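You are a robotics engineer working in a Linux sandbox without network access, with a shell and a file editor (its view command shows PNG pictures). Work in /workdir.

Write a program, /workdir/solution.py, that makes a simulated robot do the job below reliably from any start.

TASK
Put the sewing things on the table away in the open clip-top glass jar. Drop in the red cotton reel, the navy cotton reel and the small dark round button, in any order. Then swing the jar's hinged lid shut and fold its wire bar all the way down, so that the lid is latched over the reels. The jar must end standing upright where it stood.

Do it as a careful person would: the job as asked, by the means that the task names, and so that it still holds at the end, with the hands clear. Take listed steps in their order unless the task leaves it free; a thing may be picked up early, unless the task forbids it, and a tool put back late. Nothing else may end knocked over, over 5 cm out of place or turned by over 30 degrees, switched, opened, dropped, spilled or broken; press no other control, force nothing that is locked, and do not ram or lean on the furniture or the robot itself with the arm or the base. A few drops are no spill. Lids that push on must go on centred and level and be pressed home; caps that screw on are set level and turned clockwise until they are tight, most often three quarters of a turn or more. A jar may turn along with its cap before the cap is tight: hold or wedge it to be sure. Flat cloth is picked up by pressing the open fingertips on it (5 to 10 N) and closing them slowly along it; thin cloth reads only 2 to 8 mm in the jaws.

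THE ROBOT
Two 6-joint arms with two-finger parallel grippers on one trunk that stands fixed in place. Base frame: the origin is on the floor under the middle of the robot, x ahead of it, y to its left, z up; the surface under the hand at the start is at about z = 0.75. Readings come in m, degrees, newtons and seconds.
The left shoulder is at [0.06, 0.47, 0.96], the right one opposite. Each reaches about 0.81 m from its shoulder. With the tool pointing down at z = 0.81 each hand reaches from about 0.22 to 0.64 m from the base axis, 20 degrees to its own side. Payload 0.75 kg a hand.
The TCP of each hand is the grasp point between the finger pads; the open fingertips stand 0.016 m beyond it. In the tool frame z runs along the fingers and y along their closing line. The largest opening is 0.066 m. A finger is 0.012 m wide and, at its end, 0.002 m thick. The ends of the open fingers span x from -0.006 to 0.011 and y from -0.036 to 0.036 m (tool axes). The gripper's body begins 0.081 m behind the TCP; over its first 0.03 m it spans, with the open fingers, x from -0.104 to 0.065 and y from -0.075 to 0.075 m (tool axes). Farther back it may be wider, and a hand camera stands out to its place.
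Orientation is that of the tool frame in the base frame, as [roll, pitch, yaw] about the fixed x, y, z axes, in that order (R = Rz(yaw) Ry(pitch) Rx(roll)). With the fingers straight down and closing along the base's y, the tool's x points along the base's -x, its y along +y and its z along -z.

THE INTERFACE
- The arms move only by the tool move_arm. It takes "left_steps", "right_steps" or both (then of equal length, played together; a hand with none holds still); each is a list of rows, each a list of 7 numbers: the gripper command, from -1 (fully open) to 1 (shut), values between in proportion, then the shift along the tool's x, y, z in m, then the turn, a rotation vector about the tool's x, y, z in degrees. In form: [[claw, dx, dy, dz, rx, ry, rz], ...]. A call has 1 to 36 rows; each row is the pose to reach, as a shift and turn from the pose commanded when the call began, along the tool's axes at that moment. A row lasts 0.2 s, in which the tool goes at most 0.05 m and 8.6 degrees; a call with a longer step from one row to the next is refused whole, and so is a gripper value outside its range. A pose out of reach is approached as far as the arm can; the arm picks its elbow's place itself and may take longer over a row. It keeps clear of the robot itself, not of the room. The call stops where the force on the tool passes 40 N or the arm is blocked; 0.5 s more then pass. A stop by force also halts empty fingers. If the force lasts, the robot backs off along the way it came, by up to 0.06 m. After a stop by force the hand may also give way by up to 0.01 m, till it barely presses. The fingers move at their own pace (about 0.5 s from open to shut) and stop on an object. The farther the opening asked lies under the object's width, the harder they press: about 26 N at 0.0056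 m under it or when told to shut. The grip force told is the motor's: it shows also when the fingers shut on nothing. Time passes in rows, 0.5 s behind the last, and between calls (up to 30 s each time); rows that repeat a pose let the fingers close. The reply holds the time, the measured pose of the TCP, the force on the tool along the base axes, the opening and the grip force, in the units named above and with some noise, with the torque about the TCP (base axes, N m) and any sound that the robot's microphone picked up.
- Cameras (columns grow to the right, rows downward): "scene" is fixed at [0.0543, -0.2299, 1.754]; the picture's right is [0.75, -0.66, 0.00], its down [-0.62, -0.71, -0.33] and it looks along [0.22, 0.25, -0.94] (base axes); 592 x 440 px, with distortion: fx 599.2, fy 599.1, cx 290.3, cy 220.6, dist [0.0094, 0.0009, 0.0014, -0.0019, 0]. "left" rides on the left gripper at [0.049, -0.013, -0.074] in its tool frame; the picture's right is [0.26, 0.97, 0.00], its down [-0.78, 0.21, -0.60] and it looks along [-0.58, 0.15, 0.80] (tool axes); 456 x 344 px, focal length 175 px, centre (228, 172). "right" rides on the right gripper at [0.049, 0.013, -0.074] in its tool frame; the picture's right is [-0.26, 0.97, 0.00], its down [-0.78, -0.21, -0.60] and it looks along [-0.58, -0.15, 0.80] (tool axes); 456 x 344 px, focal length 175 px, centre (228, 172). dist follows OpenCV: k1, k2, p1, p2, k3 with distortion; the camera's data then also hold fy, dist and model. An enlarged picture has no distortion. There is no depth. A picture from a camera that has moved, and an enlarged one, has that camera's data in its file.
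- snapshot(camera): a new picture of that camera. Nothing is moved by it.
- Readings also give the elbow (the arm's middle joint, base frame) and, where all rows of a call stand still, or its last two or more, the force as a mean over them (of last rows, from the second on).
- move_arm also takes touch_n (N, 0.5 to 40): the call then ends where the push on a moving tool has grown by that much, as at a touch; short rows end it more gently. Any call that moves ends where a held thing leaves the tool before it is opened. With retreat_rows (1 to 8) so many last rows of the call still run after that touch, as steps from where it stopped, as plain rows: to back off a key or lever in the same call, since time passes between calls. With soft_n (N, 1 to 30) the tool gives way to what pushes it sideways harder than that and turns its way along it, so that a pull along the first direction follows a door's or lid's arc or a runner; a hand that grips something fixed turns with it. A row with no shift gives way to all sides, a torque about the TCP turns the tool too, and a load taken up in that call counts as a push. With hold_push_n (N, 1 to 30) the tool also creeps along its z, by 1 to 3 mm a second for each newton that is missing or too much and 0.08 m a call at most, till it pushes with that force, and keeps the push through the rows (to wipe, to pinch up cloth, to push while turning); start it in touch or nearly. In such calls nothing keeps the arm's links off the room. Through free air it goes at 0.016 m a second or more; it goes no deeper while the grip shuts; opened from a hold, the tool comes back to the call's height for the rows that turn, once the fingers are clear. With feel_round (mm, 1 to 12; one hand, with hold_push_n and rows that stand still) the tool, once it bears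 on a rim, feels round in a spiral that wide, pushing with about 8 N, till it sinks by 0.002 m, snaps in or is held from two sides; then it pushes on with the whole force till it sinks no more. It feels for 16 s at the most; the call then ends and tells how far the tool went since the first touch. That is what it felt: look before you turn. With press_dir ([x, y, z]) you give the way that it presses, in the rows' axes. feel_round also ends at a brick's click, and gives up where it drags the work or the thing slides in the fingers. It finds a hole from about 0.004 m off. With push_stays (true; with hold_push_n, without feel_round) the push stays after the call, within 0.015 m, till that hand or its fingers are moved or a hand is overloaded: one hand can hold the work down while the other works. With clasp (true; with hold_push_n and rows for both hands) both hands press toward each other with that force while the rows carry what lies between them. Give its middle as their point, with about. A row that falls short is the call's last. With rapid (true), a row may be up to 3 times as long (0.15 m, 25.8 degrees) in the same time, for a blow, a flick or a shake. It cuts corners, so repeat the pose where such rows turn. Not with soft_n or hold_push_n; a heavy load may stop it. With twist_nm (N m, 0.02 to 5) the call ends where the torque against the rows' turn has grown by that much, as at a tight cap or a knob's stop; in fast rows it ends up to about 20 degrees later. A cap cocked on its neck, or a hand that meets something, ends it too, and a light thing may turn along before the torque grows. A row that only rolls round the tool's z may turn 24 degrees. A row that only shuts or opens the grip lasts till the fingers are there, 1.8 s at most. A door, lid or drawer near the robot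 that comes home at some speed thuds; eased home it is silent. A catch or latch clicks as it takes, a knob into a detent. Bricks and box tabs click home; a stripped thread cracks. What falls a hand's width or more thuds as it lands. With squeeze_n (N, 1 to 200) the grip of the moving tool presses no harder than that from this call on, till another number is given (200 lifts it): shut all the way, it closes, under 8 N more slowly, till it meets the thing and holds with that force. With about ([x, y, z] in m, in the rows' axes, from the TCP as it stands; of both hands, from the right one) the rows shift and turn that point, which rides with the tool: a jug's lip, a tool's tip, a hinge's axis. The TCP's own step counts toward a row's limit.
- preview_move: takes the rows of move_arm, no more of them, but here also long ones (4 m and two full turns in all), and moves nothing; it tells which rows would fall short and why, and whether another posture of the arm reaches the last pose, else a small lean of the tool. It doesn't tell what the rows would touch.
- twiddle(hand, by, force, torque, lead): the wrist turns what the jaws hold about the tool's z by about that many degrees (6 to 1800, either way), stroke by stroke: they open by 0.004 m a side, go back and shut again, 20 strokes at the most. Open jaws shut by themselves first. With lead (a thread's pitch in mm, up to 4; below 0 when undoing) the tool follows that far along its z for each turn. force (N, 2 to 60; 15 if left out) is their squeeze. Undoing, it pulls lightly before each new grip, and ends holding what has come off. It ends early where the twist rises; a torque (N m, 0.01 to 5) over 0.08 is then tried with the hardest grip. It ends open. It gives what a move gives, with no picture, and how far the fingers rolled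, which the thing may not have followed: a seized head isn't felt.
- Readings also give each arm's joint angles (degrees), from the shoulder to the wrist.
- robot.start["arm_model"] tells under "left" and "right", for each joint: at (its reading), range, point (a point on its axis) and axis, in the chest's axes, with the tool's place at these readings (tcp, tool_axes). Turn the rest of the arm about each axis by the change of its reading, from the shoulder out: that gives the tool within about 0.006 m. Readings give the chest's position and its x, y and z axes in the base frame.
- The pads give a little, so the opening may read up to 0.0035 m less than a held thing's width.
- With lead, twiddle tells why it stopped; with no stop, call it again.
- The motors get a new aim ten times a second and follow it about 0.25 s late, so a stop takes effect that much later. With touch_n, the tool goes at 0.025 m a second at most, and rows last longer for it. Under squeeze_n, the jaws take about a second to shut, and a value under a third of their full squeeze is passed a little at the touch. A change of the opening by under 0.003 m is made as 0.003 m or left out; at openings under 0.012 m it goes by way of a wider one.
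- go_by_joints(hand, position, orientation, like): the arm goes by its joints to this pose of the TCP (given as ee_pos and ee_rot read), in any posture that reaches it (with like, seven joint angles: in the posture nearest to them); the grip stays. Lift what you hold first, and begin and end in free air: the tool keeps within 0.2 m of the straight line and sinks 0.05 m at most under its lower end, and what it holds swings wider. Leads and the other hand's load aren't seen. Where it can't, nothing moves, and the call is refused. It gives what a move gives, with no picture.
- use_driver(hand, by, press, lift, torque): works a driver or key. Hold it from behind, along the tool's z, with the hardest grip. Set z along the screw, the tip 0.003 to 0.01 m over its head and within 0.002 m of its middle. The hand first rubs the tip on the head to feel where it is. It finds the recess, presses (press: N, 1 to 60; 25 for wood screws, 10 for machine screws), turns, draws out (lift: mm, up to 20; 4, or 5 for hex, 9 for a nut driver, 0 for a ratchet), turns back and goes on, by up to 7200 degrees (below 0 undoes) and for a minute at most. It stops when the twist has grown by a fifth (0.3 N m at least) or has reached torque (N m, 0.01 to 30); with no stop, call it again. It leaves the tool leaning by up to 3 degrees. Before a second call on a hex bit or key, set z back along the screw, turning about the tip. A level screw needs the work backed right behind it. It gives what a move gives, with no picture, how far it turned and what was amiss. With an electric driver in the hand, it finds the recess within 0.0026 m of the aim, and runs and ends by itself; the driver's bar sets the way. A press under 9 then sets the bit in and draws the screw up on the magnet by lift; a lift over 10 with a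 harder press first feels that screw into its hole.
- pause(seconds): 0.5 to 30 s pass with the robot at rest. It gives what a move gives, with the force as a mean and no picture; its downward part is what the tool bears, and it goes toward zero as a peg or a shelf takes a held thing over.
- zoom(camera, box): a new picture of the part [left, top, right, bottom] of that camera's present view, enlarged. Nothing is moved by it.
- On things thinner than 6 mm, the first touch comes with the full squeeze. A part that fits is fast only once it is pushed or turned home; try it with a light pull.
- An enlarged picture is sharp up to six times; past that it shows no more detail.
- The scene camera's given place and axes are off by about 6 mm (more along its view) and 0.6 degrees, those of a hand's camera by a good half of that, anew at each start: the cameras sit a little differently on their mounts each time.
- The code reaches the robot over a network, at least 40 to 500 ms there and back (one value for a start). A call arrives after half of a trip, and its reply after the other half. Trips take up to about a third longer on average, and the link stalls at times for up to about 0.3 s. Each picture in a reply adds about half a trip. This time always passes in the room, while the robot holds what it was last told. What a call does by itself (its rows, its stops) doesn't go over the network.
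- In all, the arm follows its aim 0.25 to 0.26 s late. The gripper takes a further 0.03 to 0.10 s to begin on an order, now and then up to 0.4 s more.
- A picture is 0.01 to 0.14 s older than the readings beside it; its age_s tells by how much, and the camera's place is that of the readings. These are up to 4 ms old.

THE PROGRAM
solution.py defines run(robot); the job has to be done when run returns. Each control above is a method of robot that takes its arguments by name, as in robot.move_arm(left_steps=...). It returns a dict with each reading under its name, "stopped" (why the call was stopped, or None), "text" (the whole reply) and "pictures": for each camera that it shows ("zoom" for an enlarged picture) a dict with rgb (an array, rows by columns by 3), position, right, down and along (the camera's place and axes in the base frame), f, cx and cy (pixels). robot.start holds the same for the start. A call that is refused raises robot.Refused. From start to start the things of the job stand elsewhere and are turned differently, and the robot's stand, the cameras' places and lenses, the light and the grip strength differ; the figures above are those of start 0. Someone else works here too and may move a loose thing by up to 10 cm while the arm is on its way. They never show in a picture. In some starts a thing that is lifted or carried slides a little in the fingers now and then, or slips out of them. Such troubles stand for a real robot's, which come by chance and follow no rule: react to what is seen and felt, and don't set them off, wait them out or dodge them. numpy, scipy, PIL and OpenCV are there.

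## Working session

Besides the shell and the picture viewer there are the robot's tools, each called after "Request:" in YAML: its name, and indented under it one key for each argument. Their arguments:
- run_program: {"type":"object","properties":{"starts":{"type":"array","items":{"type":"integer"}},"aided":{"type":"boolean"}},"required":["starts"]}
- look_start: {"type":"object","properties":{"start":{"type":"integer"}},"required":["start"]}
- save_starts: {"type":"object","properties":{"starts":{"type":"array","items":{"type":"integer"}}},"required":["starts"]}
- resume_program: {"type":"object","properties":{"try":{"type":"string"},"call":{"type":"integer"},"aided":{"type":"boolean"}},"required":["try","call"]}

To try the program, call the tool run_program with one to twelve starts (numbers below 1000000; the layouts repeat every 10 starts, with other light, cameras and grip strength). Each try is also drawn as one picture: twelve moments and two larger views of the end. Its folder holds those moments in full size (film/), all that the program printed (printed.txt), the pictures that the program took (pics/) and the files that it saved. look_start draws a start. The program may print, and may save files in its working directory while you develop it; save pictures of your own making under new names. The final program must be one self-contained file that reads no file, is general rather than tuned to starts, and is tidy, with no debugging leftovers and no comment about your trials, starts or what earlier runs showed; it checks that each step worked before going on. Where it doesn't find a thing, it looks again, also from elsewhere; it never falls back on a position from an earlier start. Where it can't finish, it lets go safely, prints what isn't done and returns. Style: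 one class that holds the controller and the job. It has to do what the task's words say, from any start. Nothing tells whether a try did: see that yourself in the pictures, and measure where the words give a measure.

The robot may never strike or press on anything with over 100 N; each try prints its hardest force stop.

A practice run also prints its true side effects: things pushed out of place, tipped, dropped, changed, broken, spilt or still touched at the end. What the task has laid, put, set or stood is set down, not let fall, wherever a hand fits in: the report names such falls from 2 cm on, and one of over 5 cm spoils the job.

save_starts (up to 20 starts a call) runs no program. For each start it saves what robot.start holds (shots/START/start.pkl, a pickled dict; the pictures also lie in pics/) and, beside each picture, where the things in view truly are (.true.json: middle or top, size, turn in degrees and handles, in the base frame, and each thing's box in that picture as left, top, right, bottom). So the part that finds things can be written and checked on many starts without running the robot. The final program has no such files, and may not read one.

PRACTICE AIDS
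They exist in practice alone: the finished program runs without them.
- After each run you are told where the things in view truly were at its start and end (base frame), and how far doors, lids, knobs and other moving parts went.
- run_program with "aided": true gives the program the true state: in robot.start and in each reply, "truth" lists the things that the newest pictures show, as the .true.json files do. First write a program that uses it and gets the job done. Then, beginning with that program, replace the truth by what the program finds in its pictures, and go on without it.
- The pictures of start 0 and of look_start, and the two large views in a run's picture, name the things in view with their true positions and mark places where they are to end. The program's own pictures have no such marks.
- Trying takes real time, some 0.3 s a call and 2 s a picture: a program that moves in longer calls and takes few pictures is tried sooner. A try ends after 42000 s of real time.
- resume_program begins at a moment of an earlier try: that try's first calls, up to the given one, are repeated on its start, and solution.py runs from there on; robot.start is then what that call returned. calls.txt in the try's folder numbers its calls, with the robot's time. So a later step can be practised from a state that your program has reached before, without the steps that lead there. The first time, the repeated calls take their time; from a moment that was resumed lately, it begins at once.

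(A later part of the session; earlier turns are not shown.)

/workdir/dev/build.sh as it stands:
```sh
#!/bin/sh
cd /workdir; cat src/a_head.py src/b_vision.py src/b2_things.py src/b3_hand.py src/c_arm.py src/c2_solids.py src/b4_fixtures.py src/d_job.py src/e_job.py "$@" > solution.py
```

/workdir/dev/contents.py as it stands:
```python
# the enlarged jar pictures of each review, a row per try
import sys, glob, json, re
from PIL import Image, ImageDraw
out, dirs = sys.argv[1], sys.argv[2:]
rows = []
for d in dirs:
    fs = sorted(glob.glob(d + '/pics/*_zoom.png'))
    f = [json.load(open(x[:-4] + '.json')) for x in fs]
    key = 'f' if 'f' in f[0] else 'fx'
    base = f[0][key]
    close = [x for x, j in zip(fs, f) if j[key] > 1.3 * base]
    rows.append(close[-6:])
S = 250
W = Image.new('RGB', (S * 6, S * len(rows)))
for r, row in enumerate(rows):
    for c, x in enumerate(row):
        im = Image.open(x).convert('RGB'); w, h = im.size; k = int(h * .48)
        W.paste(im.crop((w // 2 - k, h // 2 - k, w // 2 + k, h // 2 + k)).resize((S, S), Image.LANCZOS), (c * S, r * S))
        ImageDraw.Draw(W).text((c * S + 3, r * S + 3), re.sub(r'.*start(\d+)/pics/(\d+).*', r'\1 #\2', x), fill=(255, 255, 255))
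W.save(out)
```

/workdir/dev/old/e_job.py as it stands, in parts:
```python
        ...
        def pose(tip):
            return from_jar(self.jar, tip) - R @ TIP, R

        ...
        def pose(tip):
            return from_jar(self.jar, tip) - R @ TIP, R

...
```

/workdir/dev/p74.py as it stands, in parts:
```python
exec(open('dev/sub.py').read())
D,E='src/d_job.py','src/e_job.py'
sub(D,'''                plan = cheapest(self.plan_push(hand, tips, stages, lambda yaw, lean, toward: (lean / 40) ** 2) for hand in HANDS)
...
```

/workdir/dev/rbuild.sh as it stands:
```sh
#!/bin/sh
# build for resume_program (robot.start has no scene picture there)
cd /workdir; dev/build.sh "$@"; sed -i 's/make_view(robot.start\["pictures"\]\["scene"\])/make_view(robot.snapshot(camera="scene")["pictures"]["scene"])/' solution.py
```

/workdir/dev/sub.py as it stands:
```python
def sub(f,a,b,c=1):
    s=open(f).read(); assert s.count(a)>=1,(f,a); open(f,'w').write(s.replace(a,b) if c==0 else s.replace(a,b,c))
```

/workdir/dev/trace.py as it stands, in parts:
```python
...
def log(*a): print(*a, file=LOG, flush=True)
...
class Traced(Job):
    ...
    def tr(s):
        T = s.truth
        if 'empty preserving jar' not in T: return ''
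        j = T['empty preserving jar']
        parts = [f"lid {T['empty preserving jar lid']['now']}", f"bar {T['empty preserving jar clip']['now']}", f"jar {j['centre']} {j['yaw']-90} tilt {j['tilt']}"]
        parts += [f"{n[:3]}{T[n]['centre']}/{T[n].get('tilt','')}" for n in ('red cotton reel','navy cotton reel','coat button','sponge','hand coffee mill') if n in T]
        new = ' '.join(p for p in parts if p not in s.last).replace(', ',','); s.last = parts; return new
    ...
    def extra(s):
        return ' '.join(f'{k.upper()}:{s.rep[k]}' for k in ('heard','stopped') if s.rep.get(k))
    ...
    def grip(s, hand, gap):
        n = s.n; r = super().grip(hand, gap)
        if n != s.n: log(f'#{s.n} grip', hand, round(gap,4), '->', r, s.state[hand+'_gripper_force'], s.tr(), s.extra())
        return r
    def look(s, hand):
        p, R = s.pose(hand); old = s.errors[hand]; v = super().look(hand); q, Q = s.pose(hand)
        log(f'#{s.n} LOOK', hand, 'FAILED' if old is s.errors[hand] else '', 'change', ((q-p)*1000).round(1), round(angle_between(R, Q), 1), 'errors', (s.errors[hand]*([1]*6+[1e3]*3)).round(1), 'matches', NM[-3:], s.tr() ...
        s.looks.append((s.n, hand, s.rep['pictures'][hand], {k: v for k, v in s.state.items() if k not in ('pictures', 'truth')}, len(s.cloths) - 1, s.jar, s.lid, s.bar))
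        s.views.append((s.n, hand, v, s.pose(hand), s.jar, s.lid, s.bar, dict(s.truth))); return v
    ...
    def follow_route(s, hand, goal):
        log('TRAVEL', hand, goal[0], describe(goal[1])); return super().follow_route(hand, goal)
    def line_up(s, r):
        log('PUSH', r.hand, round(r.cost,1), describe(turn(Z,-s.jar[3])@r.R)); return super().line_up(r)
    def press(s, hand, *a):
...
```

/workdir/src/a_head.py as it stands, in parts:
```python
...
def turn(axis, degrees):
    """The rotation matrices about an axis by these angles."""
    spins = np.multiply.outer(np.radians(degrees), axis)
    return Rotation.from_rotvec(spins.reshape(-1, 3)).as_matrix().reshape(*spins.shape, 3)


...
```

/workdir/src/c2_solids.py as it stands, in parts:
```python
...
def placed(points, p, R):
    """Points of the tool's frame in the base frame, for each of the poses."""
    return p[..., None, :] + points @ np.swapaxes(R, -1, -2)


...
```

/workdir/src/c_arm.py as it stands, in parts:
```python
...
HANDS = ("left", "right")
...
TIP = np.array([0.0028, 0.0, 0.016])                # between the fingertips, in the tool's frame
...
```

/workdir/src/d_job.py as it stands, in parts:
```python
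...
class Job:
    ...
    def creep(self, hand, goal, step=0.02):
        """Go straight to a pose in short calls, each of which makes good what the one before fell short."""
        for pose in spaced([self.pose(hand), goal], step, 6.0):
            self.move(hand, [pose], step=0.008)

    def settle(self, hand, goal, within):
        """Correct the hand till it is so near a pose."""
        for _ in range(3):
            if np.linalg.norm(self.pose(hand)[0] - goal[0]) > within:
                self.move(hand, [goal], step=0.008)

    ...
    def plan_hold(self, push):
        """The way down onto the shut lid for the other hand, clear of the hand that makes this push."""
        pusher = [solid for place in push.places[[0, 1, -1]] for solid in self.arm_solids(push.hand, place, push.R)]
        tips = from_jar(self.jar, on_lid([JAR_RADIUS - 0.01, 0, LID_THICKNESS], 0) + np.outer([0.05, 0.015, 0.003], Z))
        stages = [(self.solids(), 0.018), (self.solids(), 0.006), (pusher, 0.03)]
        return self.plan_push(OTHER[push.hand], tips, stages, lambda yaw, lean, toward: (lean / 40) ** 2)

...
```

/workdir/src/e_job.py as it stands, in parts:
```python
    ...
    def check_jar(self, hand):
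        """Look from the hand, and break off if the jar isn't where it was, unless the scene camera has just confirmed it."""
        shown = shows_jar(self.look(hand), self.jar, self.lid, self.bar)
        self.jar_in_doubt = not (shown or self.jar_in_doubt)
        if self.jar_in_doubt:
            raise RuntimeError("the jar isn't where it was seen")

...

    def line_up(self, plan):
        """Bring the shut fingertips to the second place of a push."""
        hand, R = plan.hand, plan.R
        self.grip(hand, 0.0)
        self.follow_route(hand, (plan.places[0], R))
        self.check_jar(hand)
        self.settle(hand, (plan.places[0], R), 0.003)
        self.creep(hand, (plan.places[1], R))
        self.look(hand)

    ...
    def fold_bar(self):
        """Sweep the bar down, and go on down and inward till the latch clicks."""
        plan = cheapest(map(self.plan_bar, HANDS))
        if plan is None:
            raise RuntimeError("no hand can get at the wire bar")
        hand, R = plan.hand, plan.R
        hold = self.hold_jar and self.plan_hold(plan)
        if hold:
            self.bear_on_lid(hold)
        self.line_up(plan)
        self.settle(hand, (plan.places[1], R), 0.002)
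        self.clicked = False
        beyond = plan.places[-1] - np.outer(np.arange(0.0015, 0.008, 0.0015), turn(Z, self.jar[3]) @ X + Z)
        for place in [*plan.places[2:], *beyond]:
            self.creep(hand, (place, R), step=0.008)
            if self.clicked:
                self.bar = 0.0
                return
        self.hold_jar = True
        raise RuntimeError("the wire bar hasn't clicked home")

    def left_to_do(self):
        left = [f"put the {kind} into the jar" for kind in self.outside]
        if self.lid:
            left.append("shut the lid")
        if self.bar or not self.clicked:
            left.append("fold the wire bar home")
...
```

Request:
run_program:
  starts: [314700,425811,536922,647033,758144,869255,970366,181477,292588,303699]

```text
start 314700: the program ran to its end; ended at 338 s after 225 calls; force stops 0; side effects: none; picture: runs/037_start314700/film.png
truly, at the start (base frame, m): red cotton reel middle [0.404, 0.036, 0.767], turned 158.0 degrees; empty preserving jar middle [0.277, -0.022, 0.82], turned -139.0 degrees; navy cotton reel middle [0.412, -0.271, 0.767], turned -37.0 degrees; coat button middle [0.356, -0.221, 0.752], turned -114.0 degrees; empty preserving jar lid middle [0.328, -0.082, 0.932], turned to 115.0 degrees (shut 0.0, open 115.0); empty preserving jar clip middle [0.231, 0.032, 0.888], turned to 110.0 degrees (shut 0.0, open 110.0); coffee mill crank middle [0.6, 0.107, 0.944], turned to -0.0 degrees (shut 0.0, open 360.0); sponge middle [0.43, 0.25, 0.766]; hand coffee mill middle [0.6, 0.05, 0.833], turned 0.0 degrees; coffee mill drawer middle [0.6, 0.025, 0.792], turned 0.0 degrees
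truly, at the end (base frame, m): red cotton reel middle [0.28, -0.044, 0.769], turned -31.0 degrees; empty preserving jar middle [0.278, -0.023, 0.82], turned -139.0 degrees; navy cotton reel middle [0.298, -0.017, 0.769], turned -130.0 degrees; coat button middle [0.262, -0.007, 0.757], turned -101.0 degrees; empty preserving jar lid middle [0.278, -0.023, 0.899], turned to -0.0 degrees (shut 0.0, open 115.0); empty preserving jar clip middle [0.243, 0.018, 0.858], turned to 0.1 degrees (shut 0.0, open 110.0); sponge middle [0.43, 0.25, 0.766]
truly, parts that move: empty preserving jar lid turns from 0 (shut) to 115 (open) degrees: 115 at the start, -0 to 115 on the way, -0 at the end; empty preserving jar clip turns from 0 (shut) to 110 (open) degrees: 110 at the start, 0.1 to 110 on the way, 0.1 at the end; coffee mill crank turns from 0 (shut) to 360 (open) degrees: -0 at the start, -0 to -0 on the way, -0 at the end; nutcracker lever turns from 0 (shut) to 85 (open) degrees: 85 at the start, 85 to 85 on the way, 85 at the end

start 425811: the program ran to its end; ended at 377 s after 253 calls; force stops 0; side effects: none; picture: runs/037_start425811/film.png
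truly, at the start (base frame, m): red cotton reel middle [0.451, 0.134, 0.767], turned 7.0 degrees; empty preserving jar middle [0.362, 0.001, 0.82], turned 36.0 degrees; navy cotton reel middle [0.441, -0.121, 0.767], turned -107.0 degrees; coat button middle [0.256, -0.166, 0.752], turned -126.0 degrees; empty preserving jar lid middle [0.316, 0.065, 0.932], turned to 115.0 degrees (shut 0.0, open 115.0); empty preserving jar clip middle [0.404, -0.056, 0.888], turned to 110.0 degrees (shut 0.0, open 110.0); coffee mill crank middle [0.65, 0.157, 0.944], turned to -0.0 degrees (shut 0.0, open 360.0)
truly, at the end (base frame, m): red cotton reel middle [0.339, -0.003, 0.769], turned 118.0 degrees; empty preserving jar middle [0.357, 0.009, 0.82], turned 36.0 degrees; navy cotton reel middle [0.374, 0.024, 0.769], turned -42.0 degrees; coat button middle [0.341, 0.035, 0.757], turned -81.0 degrees; empty preserving jar lid middle [0.357, 0.009, 0.899], turned to -0.0 degrees (shut 0.0, open 115.0); empty preserving jar clip middle [0.389, -0.035, 0.858], turned to 0.0 degrees (shut 0.0, open 110.0); sponge middle [0.48, 0.3, 0.766]
truly, parts that move: empty preserving jar lid turns from 0 (shut) to 115 (open) degrees: 115 at the start, -0 to 115 on the way, -0 at the end; empty preserving jar clip turns from 0 (shut) to 110 (open) degrees: 110 at the start, 0 to 110 on the way, 0 at the end; coffee mill crank turns from 0 (shut) to 360 (open) degrees: -0 at the start, -0 to -0 on the way, -0 at the end; nutcracker lever turns from 0 (shut) to 85 (open) degrees: 85 at the start, 85 to 85 on the way, 85 at the end
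Setback: the wire bar hasn't clicked home.
Setback: the jar isn't where it was seen.

start 536922: the program ran to its end; ended at 380 s after 225 calls; force stops 0; side effects: none; picture: runs/037_start536922/film.png
truly, at the start (base frame, m): red cotton reel middle [0.375, 0.072, 0.767], turned 37.0 degrees; empty preserving jar middle [0.41, -0.04, 0.82], turned 126.0 degrees; navy cotton reel middle [0.233, -0.171, 0.767], turned 139.0 degrees; coat button middle [0.41, -0.166, 0.752], turned 159.0 degrees; empty preserving jar lid middle [0.346, -0.087, 0.932], turned to 115.0 degrees (shut 0.0, open 115.0); empty preserving jar clip middle [0.467, 0.002, 0.888], turned to 110.0 degrees (shut 0.0, open 110.0); coffee mill crank middle [0.6, 0.107, 0.944], turned to -0.0 degrees (shut 0.0, open 360.0); sponge middle [0.43, 0.25, 0.766]; hand coffee mill middle [0.6, 0.05, 0.833], turned 0.0 degrees; coffee mill drawer middle [0.6, 0.025, 0.792], turned 0.0 degrees
truly, at the end (base frame, m): red cotton reel middle [0.421, -0.058, 0.769], turned 63.0 degrees; empty preserving jar middle [0.41, -0.04, 0.82], turned 126.0 degrees; navy cotton reel middle [0.387, -0.038, 0.769], turned 94.0 degrees; coat button middle [0.436, -0.038, 0.757], turned 111.0 degrees; empty preserving jar lid middle [0.41, -0.04, 0.899], turned to -0.0 degrees (shut 0.0, open 115.0); empty preserving jar clip middle [0.454, -0.008, 0.858], turned to -0.0 degrees (shut 0.0, open 110.0); sponge middle [0.43, 0.25, 0.766]
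truly, parts that move: empty preserving jar lid turns from 0 (shut) to 115 (open) degrees: 115 at the start, -0 to 115 on the way, -0 at the end; empty preserving jar clip turns from 0 (shut) to 110 (open) degrees: 110 at the start, -0 to 110 on the way, -0 at the end; coffee mill crank turns from 0 (shut) to 360 (open) degrees: -0 at the start, -0 to -0 on the way, -0 at the end; nutcracker lever turns from 0 (shut) to 85 (open) degrees: 85 at the start, 85 to 85 on the way, 85 at the end

start 647033: the program ran to its end; ended at 466 s after 237 calls; force stops 0; side effects: none; picture: runs/037_start647033/film.png
truly, at the start (base frame, m): red cotton reel middle [0.488, 0.147, 0.767], turned -35.0 degrees; empty preserving jar middle [0.41, -0.008, 0.82], turned 76.0 degrees; navy cotton reel middle [0.586, -0.204, 0.767], turned -148.0 degrees; coat button middle [0.272, -0.028, 0.752], turned 87.0 degrees; empty preserving jar lid middle [0.334, 0.011, 0.932], turned to 115.0 degrees (shut 0.0, open 115.0); empty preserving jar clip middle [0.479, -0.025, 0.888], turned to 110.0 degrees (shut 0.0, open 110.0); sponge middle [0.53, 0.3, 0.766]
truly, at the end (base frame, m): red cotton reel middle [0.388, -0.019, 0.769], turned 93.0 degrees; empty preserving jar middle [0.407, -0.007, 0.82], turned 75.0 degrees; navy cotton reel middle [0.398, 0.013, 0.769], turned 17.0 degrees; coat button middle [0.421, -0.021, 0.757], turned 2.0 degrees; empty preserving jar lid middle [0.407, -0.007, 0.899], turned to -0.0 degrees (shut 0.0, open 115.0); empty preserving jar clip middle [0.459, -0.022, 0.858], turned to -0.0 degrees (shut 0.0, open 110.0); sponge middle [0.53, 0.3, 0.766]
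truly, parts that move: empty preserving jar lid turns from 0 (shut) to 115 (open) degrees: 115 at the start, -0 to 115 on the way, -0 at the end; empty preserving jar clip turns from 0 (shut) to 110 (open) degrees: 110 at the start, -0 to 110 on the way, -0 at the end; coffee mill crank turns from 0 (shut) to 360 (open) degrees: -0 at the start, -0 to -0 on the way, -0 at the end

start 758144: the program ran to its end; ended at 511 s after 291 calls; force stops 0; side effects: none; picture: runs/037_start758144/film.png
truly, at the start (base frame, m): red cotton reel middle [0.213, 0.151, 0.767], turned 43.0 degrees; empty preserving jar middle [0.374, -0.011, 0.82], turned 54.0 degrees; navy cotton reel middle [0.409, -0.224, 0.767], turned 48.0 degrees; coat button middle [0.242, 0.067, 0.752], turned 150.0 degrees; empty preserving jar lid middle [0.31, 0.035, 0.932], turned to 115.0 degrees (shut 0.0, open 115.0); empty preserving jar clip middle [0.431, -0.052, 0.888], turned to 110.0 degrees (shut 0.0, open 110.0); coffee mill crank middle [0.6, 0.157, 0.944], turned to -0.0 degrees (shut 0.0, open 360.0); sponge middle [0.43, 0.3, 0.766]; hand coffee mill middle [0.6, 0.1, 0.833], turned 0.0 degrees; coffee mill drawer middle [0.6, 0.075, 0.792], turned 0.0 degrees
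truly, at the end (base frame, m): red cotton reel middle [0.359, -0.008, 0.769], turned 113.0 degrees; empty preserving jar middle [0.374, -0.011, 0.82], turned 54.0 degrees; navy cotton reel middle [0.392, 0.003, 0.769], turned 11.0 degrees; coat button middle [0.4, -0.027, 0.757], turned -115.0 degrees; empty preserving jar lid middle [0.374, -0.011, 0.899], turned to -0.0 degrees (shut 0.0, open 115.0); empty preserving jar clip middle [0.418, -0.043, 0.858], turned to 0.2 degrees (shut 0.0, open 110.0); sponge middle [0.43, 0.3, 0.766]
truly, parts that move: empty preserving jar lid turns from 0 (shut) to 115 (open) degrees: 115 at the start, -0 to 115 on the way, -0 at the end; empty preserving jar clip turns from 0 (shut) to 110 (open) degrees: 110 at the start, 0.2 to 110 on the way, 0.2 at the end; coffee mill crank turns from 0 (shut) to 360 (open) degrees: -0 at the start, -0 to -0 on the way, -0 at the end; nutcracker lever turns from 0 (shut) to 85 (open) degrees: 85 at the start, 85 to 85 on the way, 85 at the end
Setback: the reel isn't where it was seen.
Setback: the button has slipped out of the fingers.

start 869255: the program ran to its end; ended at 327 s after 229 calls; force stops 0; side effects: none; picture: runs/037_start869255/film.png
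truly, at the start (base frame, m): red cotton reel middle [0.295, 0.155, 0.767], turned -57.0 degrees; empty preserving jar middle [0.416, 0.146, 0.82], turned 7.0 degrees; navy cotton reel middle [0.295, -0.146, 0.767], turned -115.0 degrees; coat button middle [0.279, 0.046, 0.752], turned -102.0 degrees; empty preserving jar lid middle [0.406, 0.224, 0.932], turned to 115.0 degrees (shut 0.0, open 115.0); empty preserving jar clip middle [0.425, 0.076, 0.888], turned to 110.0 degrees (shut 0.0, open 110.0); coffee mill crank middle [0.6, 0.157, 0.944], turned to -0.0 degrees (shut 0.0, open 360.0); sponge middle [0.43, 0.3, 0.766]; coffee mill drawer middle [0.6, 0.075, 0.792], turned 0.0 degrees; hand coffee mill middle [0.6, 0.1, 0.833], turned 0.0 degrees
truly, at the end (base frame, m): red cotton reel middle [0.423, 0.136, 0.774], turned 5.0 degrees; empty preserving jar middle [0.417, 0.148, 0.82], turned 8.0 degrees; navy cotton reel middle [0.412, 0.169, 0.769], turned 4.0 degrees; empty preserving jar lid middle [0.417, 0.148, 0.899], turned to -0.0 degrees (shut 0.0, open 115.0); empty preserving jar clip middle [0.424, 0.094, 0.858], turned to -0.0 degrees (shut 0.0, open 110.0); sponge middle [0.43, 0.3, 0.766]; coffee mill crank middle [0.6, 0.157, 0.944], turned to -0.0 degrees (shut 0.0, open 360.0)
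truly, parts that move: empty preserving jar lid turns from 0 (shut) to 115 (open) degrees: 115 at the start, -0 to 115 on the way, -0 at the end; empty preserving jar clip turns from 0 (shut) to 110 (open) degrees: 110 at the start, -0 to 110 on the way, -0 at the end; coffee mill crank turns from 0 (shut) to 360 (open) degrees: -0 at the start, -0 to -0 on the way, -0 at the end; nutcracker lever turns from 0 (shut) to 85 (open) degrees: 85 at the start, 85 to 85 on the way, 85 at the end

start 970366: the program ran to its end; ended at 342 s after 231 calls; force stops 0; side effects: none; picture: runs/037_start970366/film.png
truly, at the start (base frame, m): red cotton reel middle [0.308, 0.298, 0.767], turned 30.0 degrees; empty preserving jar middle [0.315, 0.174, 0.82], turned 144.0 degrees; navy cotton reel middle [0.314, -0.084, 0.767], turned -171.0 degrees; coat button middle [0.308, 0.051, 0.752], turned 39.0 degrees; empty preserving jar lid middle [0.269, 0.11, 0.932], turned to 115.0 degrees (shut 0.0, open 115.0); empty preserving jar clip middle [0.356, 0.232, 0.888], turned to 110.0 degrees (shut 0.0, open 110.0); coffee mill crank middle [0.6, 0.207, 0.944], turned to -0.0 degrees (shut 0.0, open 360.0); sponge middle [0.43, 0.35, 0.766]
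truly, at the end (base frame, m): red cotton reel middle [0.327, 0.174, 0.772], turned -20.0 degrees; empty preserving jar middle [0.315, 0.174, 0.82], turned 144.0 degrees; navy cotton reel middle [0.299, 0.187, 0.769], turned 63.0 degrees; coat button middle [0.3, 0.155, 0.757], turned -7.0 degrees; empty preserving jar lid middle [0.315, 0.174, 0.899], turned to -0.0 degrees (shut 0.0, open 115.0); empty preserving jar clip middle [0.346, 0.218, 0.858], turned to -0.0 degrees (shut 0.0, open 110.0); sponge middle [0.43, 0.35, 0.766]; coffee mill crank middle [0.6, 0.207, 0.944], turned to -0.0 degrees (shut 0.0, open 360.0); walnut middle [0.578, 0.362, 0.769], turned -120.0 degrees
truly, parts that move: empty preserving jar lid turns from 0 (shut) to 115 (open) degrees: 115 at the start, -0 to 115 on the way, -0 at the end; empty preserving jar clip turns from 0 (shut) to 110 (open) degrees: 110 at the start, -0 to 110 on the way, -0 at the end; coffee mill crank turns from 0 (shut) to 360 (open) degrees: -0 at the start, -0 to -0 on the way, -0 at the end; nutcracker lever turns from 0 (shut) to 85 (open) degrees: 85 at the start, 85 to 85 on the way, 85 at the end

start 181477: the program ran to its end; ended at 365 s after 283 calls; force stops 0; side effects: none; picture: runs/037_start181477/film.png
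truly, at the start (base frame, m): red cotton reel middle [0.31, 0.339, 0.767], turned 39.0 degrees; empty preserving jar middle [0.415, 0.153, 0.82], turned -154.0 degrees; navy cotton reel middle [0.355, -0.216, 0.767], turned 8.0 degrees; coat button middle [0.275, 0.137, 0.752], turned 100.0 degrees; empty preserving jar lid middle [0.449, 0.082, 0.932], turned to 115.0 degrees (shut 0.0, open 115.0); empty preserving jar clip middle [0.384, 0.217, 0.888], turned to 110.0 degrees (shut 0.0, open 110.0); coffee mill crank middle [0.6, 0.207, 0.944], turned to -0.0 degrees (shut 0.0, open 360.0); sponge middle [0.43, 0.35, 0.766]; walnut middle [0.578, 0.362, 0.769], turned -120.0 degrees; walnut middle [0.6, 0.325, 0.769], turned 0.0 degrees; walnut dish middle [0.6, 0.35, 0.768], turned -90.0 degrees; hand coffee mill middle [0.6, 0.15, 0.833], turned 0.0 degrees; walnut middle [0.622, 0.362, 0.769], turned 120.0 degrees; coffee mill drawer middle [0.6, 0.125, 0.792], turned 0.0 degrees
truly, at the end (base frame, m): red cotton reel middle [0.408, 0.13, 0.769], turned -16.0 degrees; empty preserving jar middle [0.417, 0.151, 0.82], turned -155.0 degrees; navy cotton reel middle [0.437, 0.162, 0.769], turned -42.0 degrees; coat button middle [0.438, 0.133, 0.757], turned -151.0 degrees; empty preserving jar lid middle [0.417, 0.151, 0.899], turned to -0.0 degrees (shut 0.0, open 115.0); empty preserving jar clip middle [0.394, 0.2, 0.858], turned to 0.0 degrees (shut 0.0, open 110.0); sponge middle [0.43, 0.35, 0.766]; coffee mill crank middle [0.6, 0.207, 0.944], turned to -0.0 degrees (shut 0.0, open 360.0); walnut middle [0.578, 0.362, 0.769], turned -120.0 degrees
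truly, parts that move: empty preserving jar lid turns from 0 (shut) to 115 (open) degrees: 115 at the start, -0 to 115 on the way, -0 at the end; empty preserving jar clip turns from 0 (shut) to 110 (open) degrees: 110 at the start, -0 to 110 on the way, 0 at the end; coffee mill crank turns from 0 (shut) to 360 (open) degrees: -0 at the start, -0 to -0 on the way, -0 at the end; nutcracker lever turns from 0 (shut) to 85 (open) degrees: 85 at the start, 85 to 85 on the way, 85 at the end

start 292588: the program ran to its end; ended at 321 s after 223 calls; force stops 0; side effects: none; picture: runs/037_start292588/film.png
truly, at the start (base frame, m): red cotton reel middle [0.351, 0.202, 0.767], turned 69.0 degrees; empty preserving jar middle [0.322, 0.044, 0.82], turned -30.0 degrees; navy cotton reel middle [0.379, -0.145, 0.767], turned -4.0 degrees; coat button middle [0.443, -0.07, 0.752], turned 55.0 degrees; empty preserving jar lid middle [0.361, 0.113, 0.932], turned to 115.0 degrees (shut 0.0, open 115.0); empty preserving jar clip middle [0.287, -0.018, 0.888], turned to 110.0 degrees (shut 0.0, open 110.0); coffee mill crank middle [0.6, 0.157, 0.944], turned to -0.0 degrees (shut 0.0, open 360.0); sponge middle [0.43, 0.3, 0.766]; hand coffee mill middle [0.6, 0.1, 0.833], turned 0.0 degrees; coffee mill drawer middle [0.6, 0.075, 0.792], turned 0.0 degrees
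truly, at the end (base frame, m): red cotton reel middle [0.332, 0.027, 0.769], turned 86.0 degrees; empty preserving jar middle [0.322, 0.044, 0.82], turned -30.0 degrees; navy cotton reel middle [0.334, 0.065, 0.775], turned -11.0 degrees; empty preserving jar lid middle [0.322, 0.044, 0.899], turned to -0.0 degrees (shut 0.0, open 115.0); empty preserving jar clip middle [0.295, -0.003, 0.858], turned to 0.2 degrees (shut 0.0, open 110.0); sponge middle [0.43, 0.3, 0.766]; coffee mill crank middle [0.6, 0.157, 0.944], turned to -0.0 degrees (shut 0.0, open 360.0)
truly, parts that move: empty preserving jar lid turns from 0 (shut) to 115 (open) degrees: 115 at the start, -0 to 115 on the way, -0 at the end; empty preserving jar clip turns from 0 (shut) to 110 (open) degrees: 110 at the start, 0.2 to 110 on the way, 0.2 at the end; coffee mill crank turns from 0 (shut) to 360 (open) degrees: -0 at the start, -0 to -0 on the way, -0 at the end; nutcracker lever turns from 0 (shut) to 85 (open) degrees: 85 at the start, 85 to 85 on the way, 85 at the end

start 303699: the program ran to its end; ended at 330 s after 229 calls; force stops 0; side effects: none; picture: runs/037_start303699/film.png
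truly, at the start (base frame, m): red cotton reel middle [0.328, 0.115, 0.767], turned -136.0 degrees; empty preserving jar middle [0.407, -0.004, 0.82], turned -81.0 degrees; navy cotton reel middle [0.503, -0.084, 0.767], turned -106.0 degrees; coat button middle [0.459, -0.153, 0.752], turned -11.0 degrees; empty preserving jar lid middle [0.485, 0.008, 0.932], turned to 115.0 degrees (shut 0.0, open 115.0); empty preserving jar clip middle [0.337, -0.015, 0.888], turned to 110.0 degrees (shut 0.0, open 110.0); coffee mill crank middle [0.65, 0.157, 0.944], turned to -0.0 degrees (shut 0.0, open 360.0); sponge middle [0.48, 0.3, 0.766]
truly, at the end (base frame, m): red cotton reel middle [0.416, -0.02, 0.772], turned -23.0 degrees; empty preserving jar middle [0.407, -0.004, 0.82], turned -81.0 degrees; navy cotton reel middle [0.399, 0.017, 0.769], turned 139.0 degrees; coat button middle [0.428, 0.01, 0.757], turned 11.0 degrees; empty preserving jar lid middle [0.407, -0.004, 0.899], turned to -0.0 degrees (shut 0.0, open 115.0); empty preserving jar clip middle [0.354, -0.012, 0.858], turned to -0.0 degrees (shut 0.0, open 110.0); sponge middle [0.48, 0.3, 0.766]
truly, parts that move: empty preserving jar lid turns from 0 (shut) to 115 (open) degrees: 115 at the start, -0 to 115 on the way, -0 at the end; empty preserving jar clip turns from 0 (shut) to 110 (open) degrees: 110 at the start, -0 to 110 on the way, -0 at the end; coffee mill crank turns from 0 (shut) to 360 (open) degrees: -0 at the start, -0 to -0 on the way, -0 at the end; nutcracker lever turns from 0 (shut) to 85 (open) degrees: 85 at the start, 85 to 85 on the way, 85 at the end
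```

```bash
cd /workdir; cmp solution.py tmp/solution_v3.py && echo same; python dev/contents.py tmp/contents037.png runs/037_start869255 runs/037_start292588 runs/037_start425811 runs/037_start758144; tail -70 runs/037_start425811/calls.txt | tr '\n' ';'
```

```text
same
184 277.0 s move_arm;185 280.9 s move_arm;186 281.1 s zoom;187 281.4 s zoom;188 281.6 s zoom;189 281.8 s zoom;190 282.3 s zoom;191 285.3 s move_arm;192 289.2 s move_arm;193 292.6 s move_arm;194 292.7 s snapshot;195 295.5 s move_arm;196 296.7 s move_arm;197 298.0 s move_arm;198 298.1 s snapshot;199 300.2 s move_arm;200 301.0 s move_arm;201 301.9 s move_arm;202 302.8 s move_arm;203 303.6 s move_arm;204 304.5 s move_arm;205 305.4 s move_arm;206 306.2 s move_arm;207 307.1 s move_arm;208 307.9 s move_arm;209 308.8 s move_arm;210 309.7 s move_arm;211 310.5 s move_arm;212 311.4 s move_arm;213 312.2 s move_arm;214 313.1 s move_arm;215 314.0 s move_arm;216 314.8 s move_arm;217 315.9 s move_arm;218 317.2 s move_arm;219 318.4 s move_arm;220 319.8 s move_arm;221 323.7 s move_arm;222 326.4 s move_arm;223 326.5 s zoom;224 326.8 s zoom;225 327.0 s zoom;226 327.2 s zoom;227 327.7 s zoom;228 333.5 s move_arm;229 337.0 s move_arm;230 337.1 s snapshot;231 339.3 s move_arm;232 340.6 s move_arm;233 341.8 s move_arm;234 342.0 s snapshot;235 344.0 s move_arm;236 344.9 s move_arm;237 347.1 s move_arm;238 351.2 s move_arm;239 354.8 s move_arm;240 355.0 s snapshot;241 357.3 s move_arm;242 358.6 s move_arm;243 359.8 s move_arm;244 360.9 s move_arm;245 364.8 s move_arm;246 368.2 s move_arm;247 372.2 s move_arm;248 375.8 s move_arm;249 376.0 s zoom;250 376.2 s zoom;251 376.4 s zoom;252 376.7 s zoom;253 377.1 s zoom;
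```

View /workdir/tmp/contents037.png

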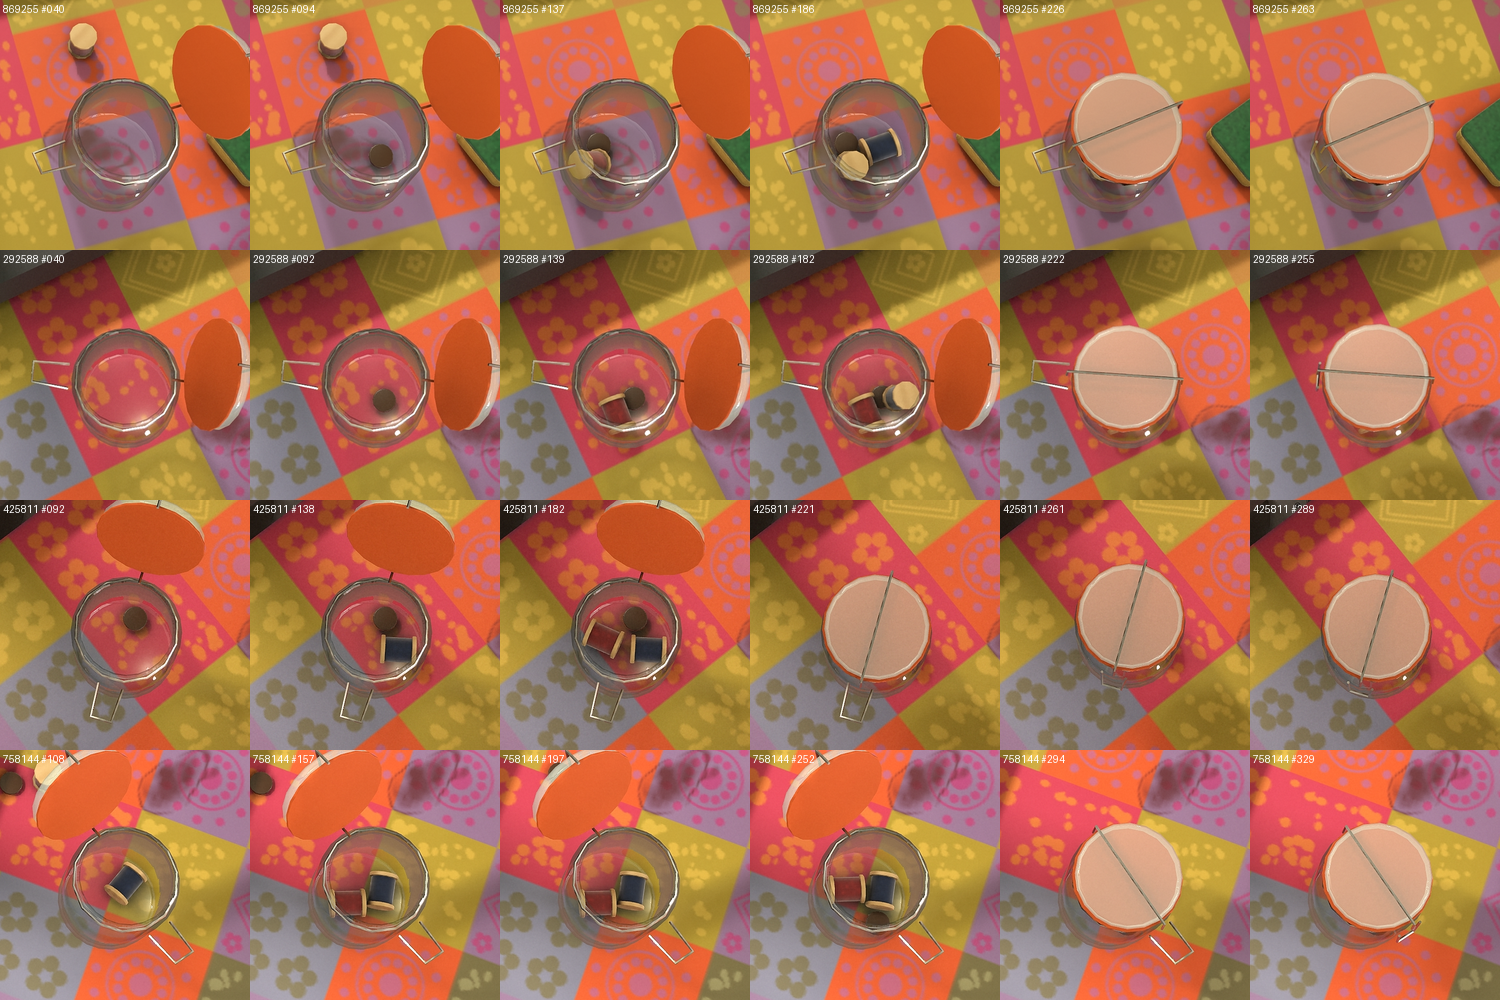

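View /workdir/runs/037_start758144/film.png

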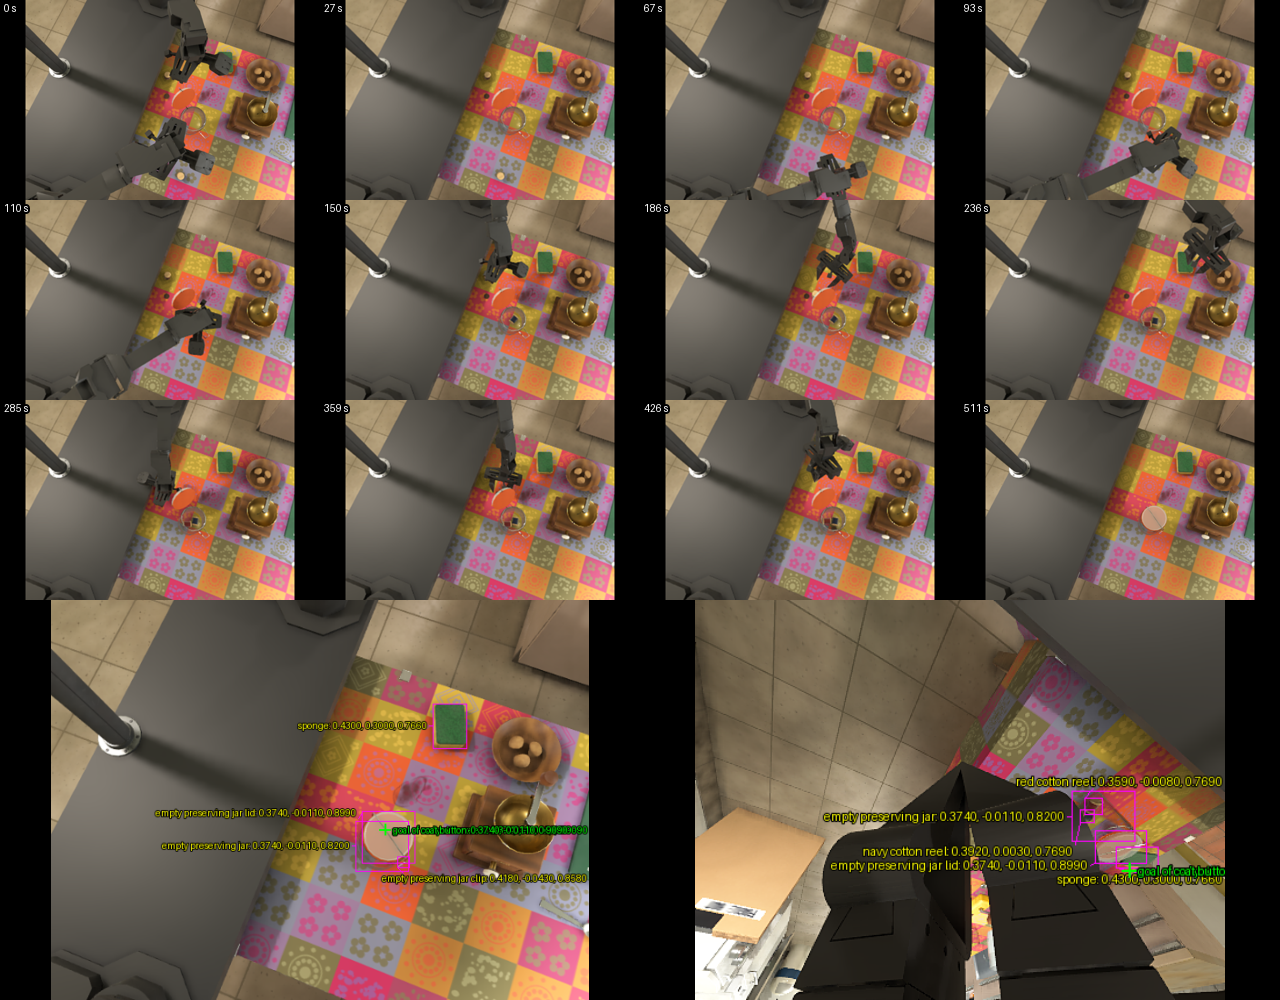

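```bash
cd /workdir; ls runs/037_start425811/pics | grep -v json | tail -22 | tr '\n' ' '; python dev/mont.py tmp/m425811.png 3 $(ls runs/037_start425811/pics/*_left.png runs/037_start425811/pics/*_right.png | sort | tail -5) runs/037_start425811/pics/261_zoom.png; sed -n '/^def shows_jar/,/^def /p;/^def fit_jar_state/,/^def /p' src/b_vision.py src/b2_things.py src/b3_hand.py
```

```text
192_left.png 204_left.png 217_zoom.png 218_zoom.png 219_zoom.png 220_zoom.png 221_zoom.png 226_right.png 230_right.png 257_zoom.png 258_zoom.png 259_zoom.png 260_zoom.png 261_zoom.png 264_left.png 269_left.png 275_right.png 285_zoom.png 286_zoom.png 287_zoom.png 288_zoom.png 289_zoom.png def fit_jar_state(view, guess, lid, bar, rise):
    """The jar's place and the angles of its lid and bar, which were last known as given; None if it isn't there.

    The bar is taken to be either raised or down.
    """
    scale = view.f / np.linalg.norm(from_jar(guess, RIM * Z) - view.p)
    fields = [edge_field(view, max(0.7, blur * scale), 8.0) for blur in (0.0015, 0.0006)]

    def best_lid(jar):
        return max(np.linspace(0, LID_OPEN, 47), key=lambda angle: (
            jar_support(view, fields[1], jar, lid_outline(angle)) + 0.05 * (abs(angle - lid) < 3)))

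    @cache
    def fit(angle):
        return fit_jar(view, fields, guess, jar_outline(angle, bar), rise)

    angles = {lid, 0.0, LID_OPEN}
    angles |= {best_lid(jar) for jar in [guess] + [fit(angle)[0] for angle in angles]}
    opened = max(angles, key=lambda angle: fit(angle)[1] + 0.03 * (angle == lid))
    jar, support = fit(opened)
    if support < 0.3:
        return None
    raised = max(jar_support(view, fields[1], jar, bar_outline(angle)) for angle in np.linspace(55, BAR_OPEN, 12))
    return jar, opened * (opened > 8), BAR_OPEN * (raised > (0.2 if bar else 0.35))


def shows_jar(view, jar, lid, bar):
def shows_jar(view, jar, lid, bar):
    """Does a hand's view show the jar, or its lid from behind, where it is thought to be?"""
    near = jar + lattice(*[np.arange(-0.004, 0.0041, 0.002)] * 2, [0.0], [0.0])
    field = edge_field(view, 1.5, 8.0)
    for outline, least in ((jar_outline(lid, bar), 0.17), (lid_top_outline(lid), 0.22)):
        starts, ends = (from_jar(near, points) for points in outline)
        bare = read(view.seen.astype(np.float32), project(view, starts)) > 0.9
        if ((edge_support(view, field, starts, ends) * bare).sum(1) > least * np.maximum(bare.sum(1), 30)).any():
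            return True
    return False


def floor_changed(jar, before, after):
```

View /workdir/tmp/m425811.png

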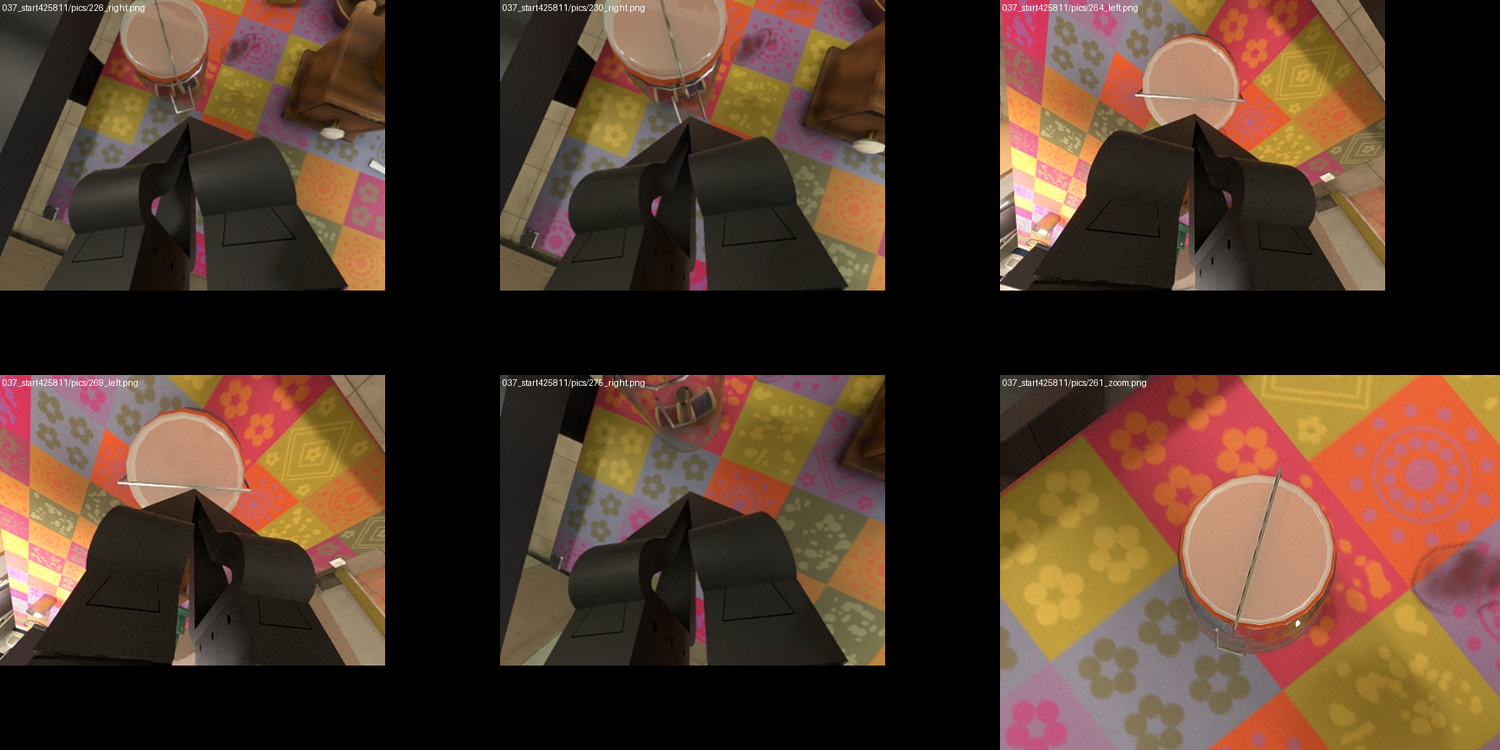

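```bash
cd /workdir && dev/build.sh dev/trace.py; cat dev/sub.py dev/e8.py
```

```text
def sub(f,a,b,c=1):
    s=open(f).read(); assert s.count(a)>=1,(f,a); open(f,'w').write(s.replace(a,b) if c==0 else s.replace(a,b,c))

class Experiment(Traced):
    def fold_bar(s):
        s.hold_jar = True
        return super().fold_bar()
    def bear_on_lid(s, plan):
        super().bear_on_lid(plan); log('HOLD', s.rep['text'][:900].replace('\n', ' | '), 'tip', placed(TIP[None], *s.pose(plan.hand)), s.tr())
```

Request:
run_program:
  starts: [425811]
  aided: true

```text
start 425811: the program ran to its end; ended at 359 s after 242 calls; force stops 0; side effects: none; picture: runs/038_start425811/film.png
truly, at the start (base frame, m): red cotton reel middle [0.451, 0.134, 0.767], turned 7.0 degrees; empty preserving jar middle [0.362, 0.001, 0.82], turned 36.0 degrees; navy cotton reel middle [0.441, -0.121, 0.767], turned -107.0 degrees; coat button middle [0.256, -0.166, 0.752], turned -126.0 degrees; empty preserving jar lid middle [0.316, 0.065, 0.932], turned to 115.0 degrees (shut 0.0, open 115.0); empty preserving jar clip middle [0.404, -0.056, 0.888], turned to 110.0 degrees (shut 0.0, open 110.0); coffee mill crank middle [0.65, 0.157, 0.944], turned to -0.0 degrees (shut 0.0, open 360.0)
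truly, at the end (base frame, m): red cotton reel middle [0.351, -0.013, 0.775], turned -93.0 degrees; empty preserving jar middle [0.362, 0.002, 0.82], turned 36.0 degrees; navy cotton reel middle [0.376, 0.018, 0.775], turned 11.0 degrees; empty preserving jar lid middle [0.362, 0.002, 0.899], turned to -0.0 degrees (shut 0.0, open 115.0); empty preserving jar clip middle [0.393, -0.041, 0.858], turned to 0.2 degrees (shut 0.0, open 110.0); sponge middle [0.48, 0.3, 0.766]
truly, parts that move: empty preserving jar lid turns from 0 (shut) to 115 (open) degrees: 115 at the start, -0 to 115 on the way, -0 at the end; empty preserving jar clip turns from 0 (shut) to 110 (open) degrees: 110 at the start, 0.2 to 110 on the way, 0.2 at the end; coffee mill crank turns from 0 (shut) to 360 (open) degrees: -0 at the start, -0 to -0 on the way, -0 at the end; nutcracker lever turns from 0 (shut) to 85 (open) degrees: 85 at the start, 85 to 85 on the way, 85 at the end
Setback: the reel isn't where it was seen.
```

```bash
cd /workdir && rm -rf tmp/src_v3 && cp -r src tmp/src_v3 && python - <<'EOF'
import sys; sys.path.insert(0,'dev')
from sub import sub
f='src/e_job.py'
sub(f,'''    def line_up(self, plan):
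        """Bring the shut fingertips to the second place of a push."""
        hand, R = plan.hand, plan.R
        self.grip(hand, 0.0)
        self.follow_route(hand, (plan.places[0], R))
        self.check_jar(hand)
''','''    def line_up(self, plan, jar_held=False):
        """Bring the shut fingertips to the second place of a push. A jar that isn't held may have been moved meanwhile."""
        hand, R = plan.hand, plan.R
        self.grip(hand, 0.0)
        self.follow_route(hand, (plan.places[0], R))
        if jar_held:
            self.look(hand)
        else:
            self.check_jar(hand)
''')
sub(f,'''        hold = self.hold_jar and self.plan_hold(plan)
        if hold:
            self.bear_on_lid(hold)
        self.line_up(plan)
        self.settle(hand, (plan.places[1], R), 0.002)
        self.clicked = False
        beyond = plan.places[-1] - np.outer(np.arange(0.0015, 0.008, 0.0015), turn(Z, self.jar[3]) @ X + Z)
        for place in [*plan.places[2:], *beyond]:
            self.creep(hand, (place, R), step=0.008)
            if self.clicked:
                self.bar = 0.0
                return
        self.hold_jar = True
        raise RuntimeError("the wire bar hasn't clicked home")
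''','''        self.clicked = False
        hold = self.hold_jar and self.plan_hold(plan)
        if hold:
            self.bear_on_lid(hold)
        self.line_up(plan, jar_held=bool(hold))
        self.settle(hand, (plan.places[1], R), 0.002)
        beyond = plan.places[-1] - np.outer(np.arange(0.0015, 0.008, 0.0015), turn(Z, self.jar[3]) @ X + Z)
        for place in [*plan.places[2:], *beyond]:
            if not self.clicked:
                self.creep(hand, (place, R), step=0.008)
        if not self.clicked:
            self.hold_jar = True
            raise RuntimeError("the wire bar hasn't clicked home")
        self.bar = 0.0
''')
sub('dev/trace.py','''    def line_up(s, r):''','''    def line_up(s, r, **k):''')
sub('dev/trace.py','''return super().line_up(r)''','''return super().line_up(r, **k)''')
EOF
cat > dev/e13.py <<'EOF'

class Experiment(Traced):
    """goes on from a moment at which the lid is shut and the bar lies down without a click"""
    def run(s):
        s.outside, s.lid, s.bar, s.hold_jar = [], 0.0, 0.0, True
        pics = {h: s.robot.snapshot(camera=h)["pictures"][h] for h in HANDS}
        s.state = dict(s.state, pictures=pics)
        super().run()
    def bear_on_lid(s, plan):
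        super().bear_on_lid(plan); log('HOLD', s.extra(), 'tip', placed(TIP[None], *s.pose(plan.hand)), s.tr())
EOF
dev/rbuild.sh dev/trace.py dev/e13.py; python -c "import solution"
```

```text
(no output)
```

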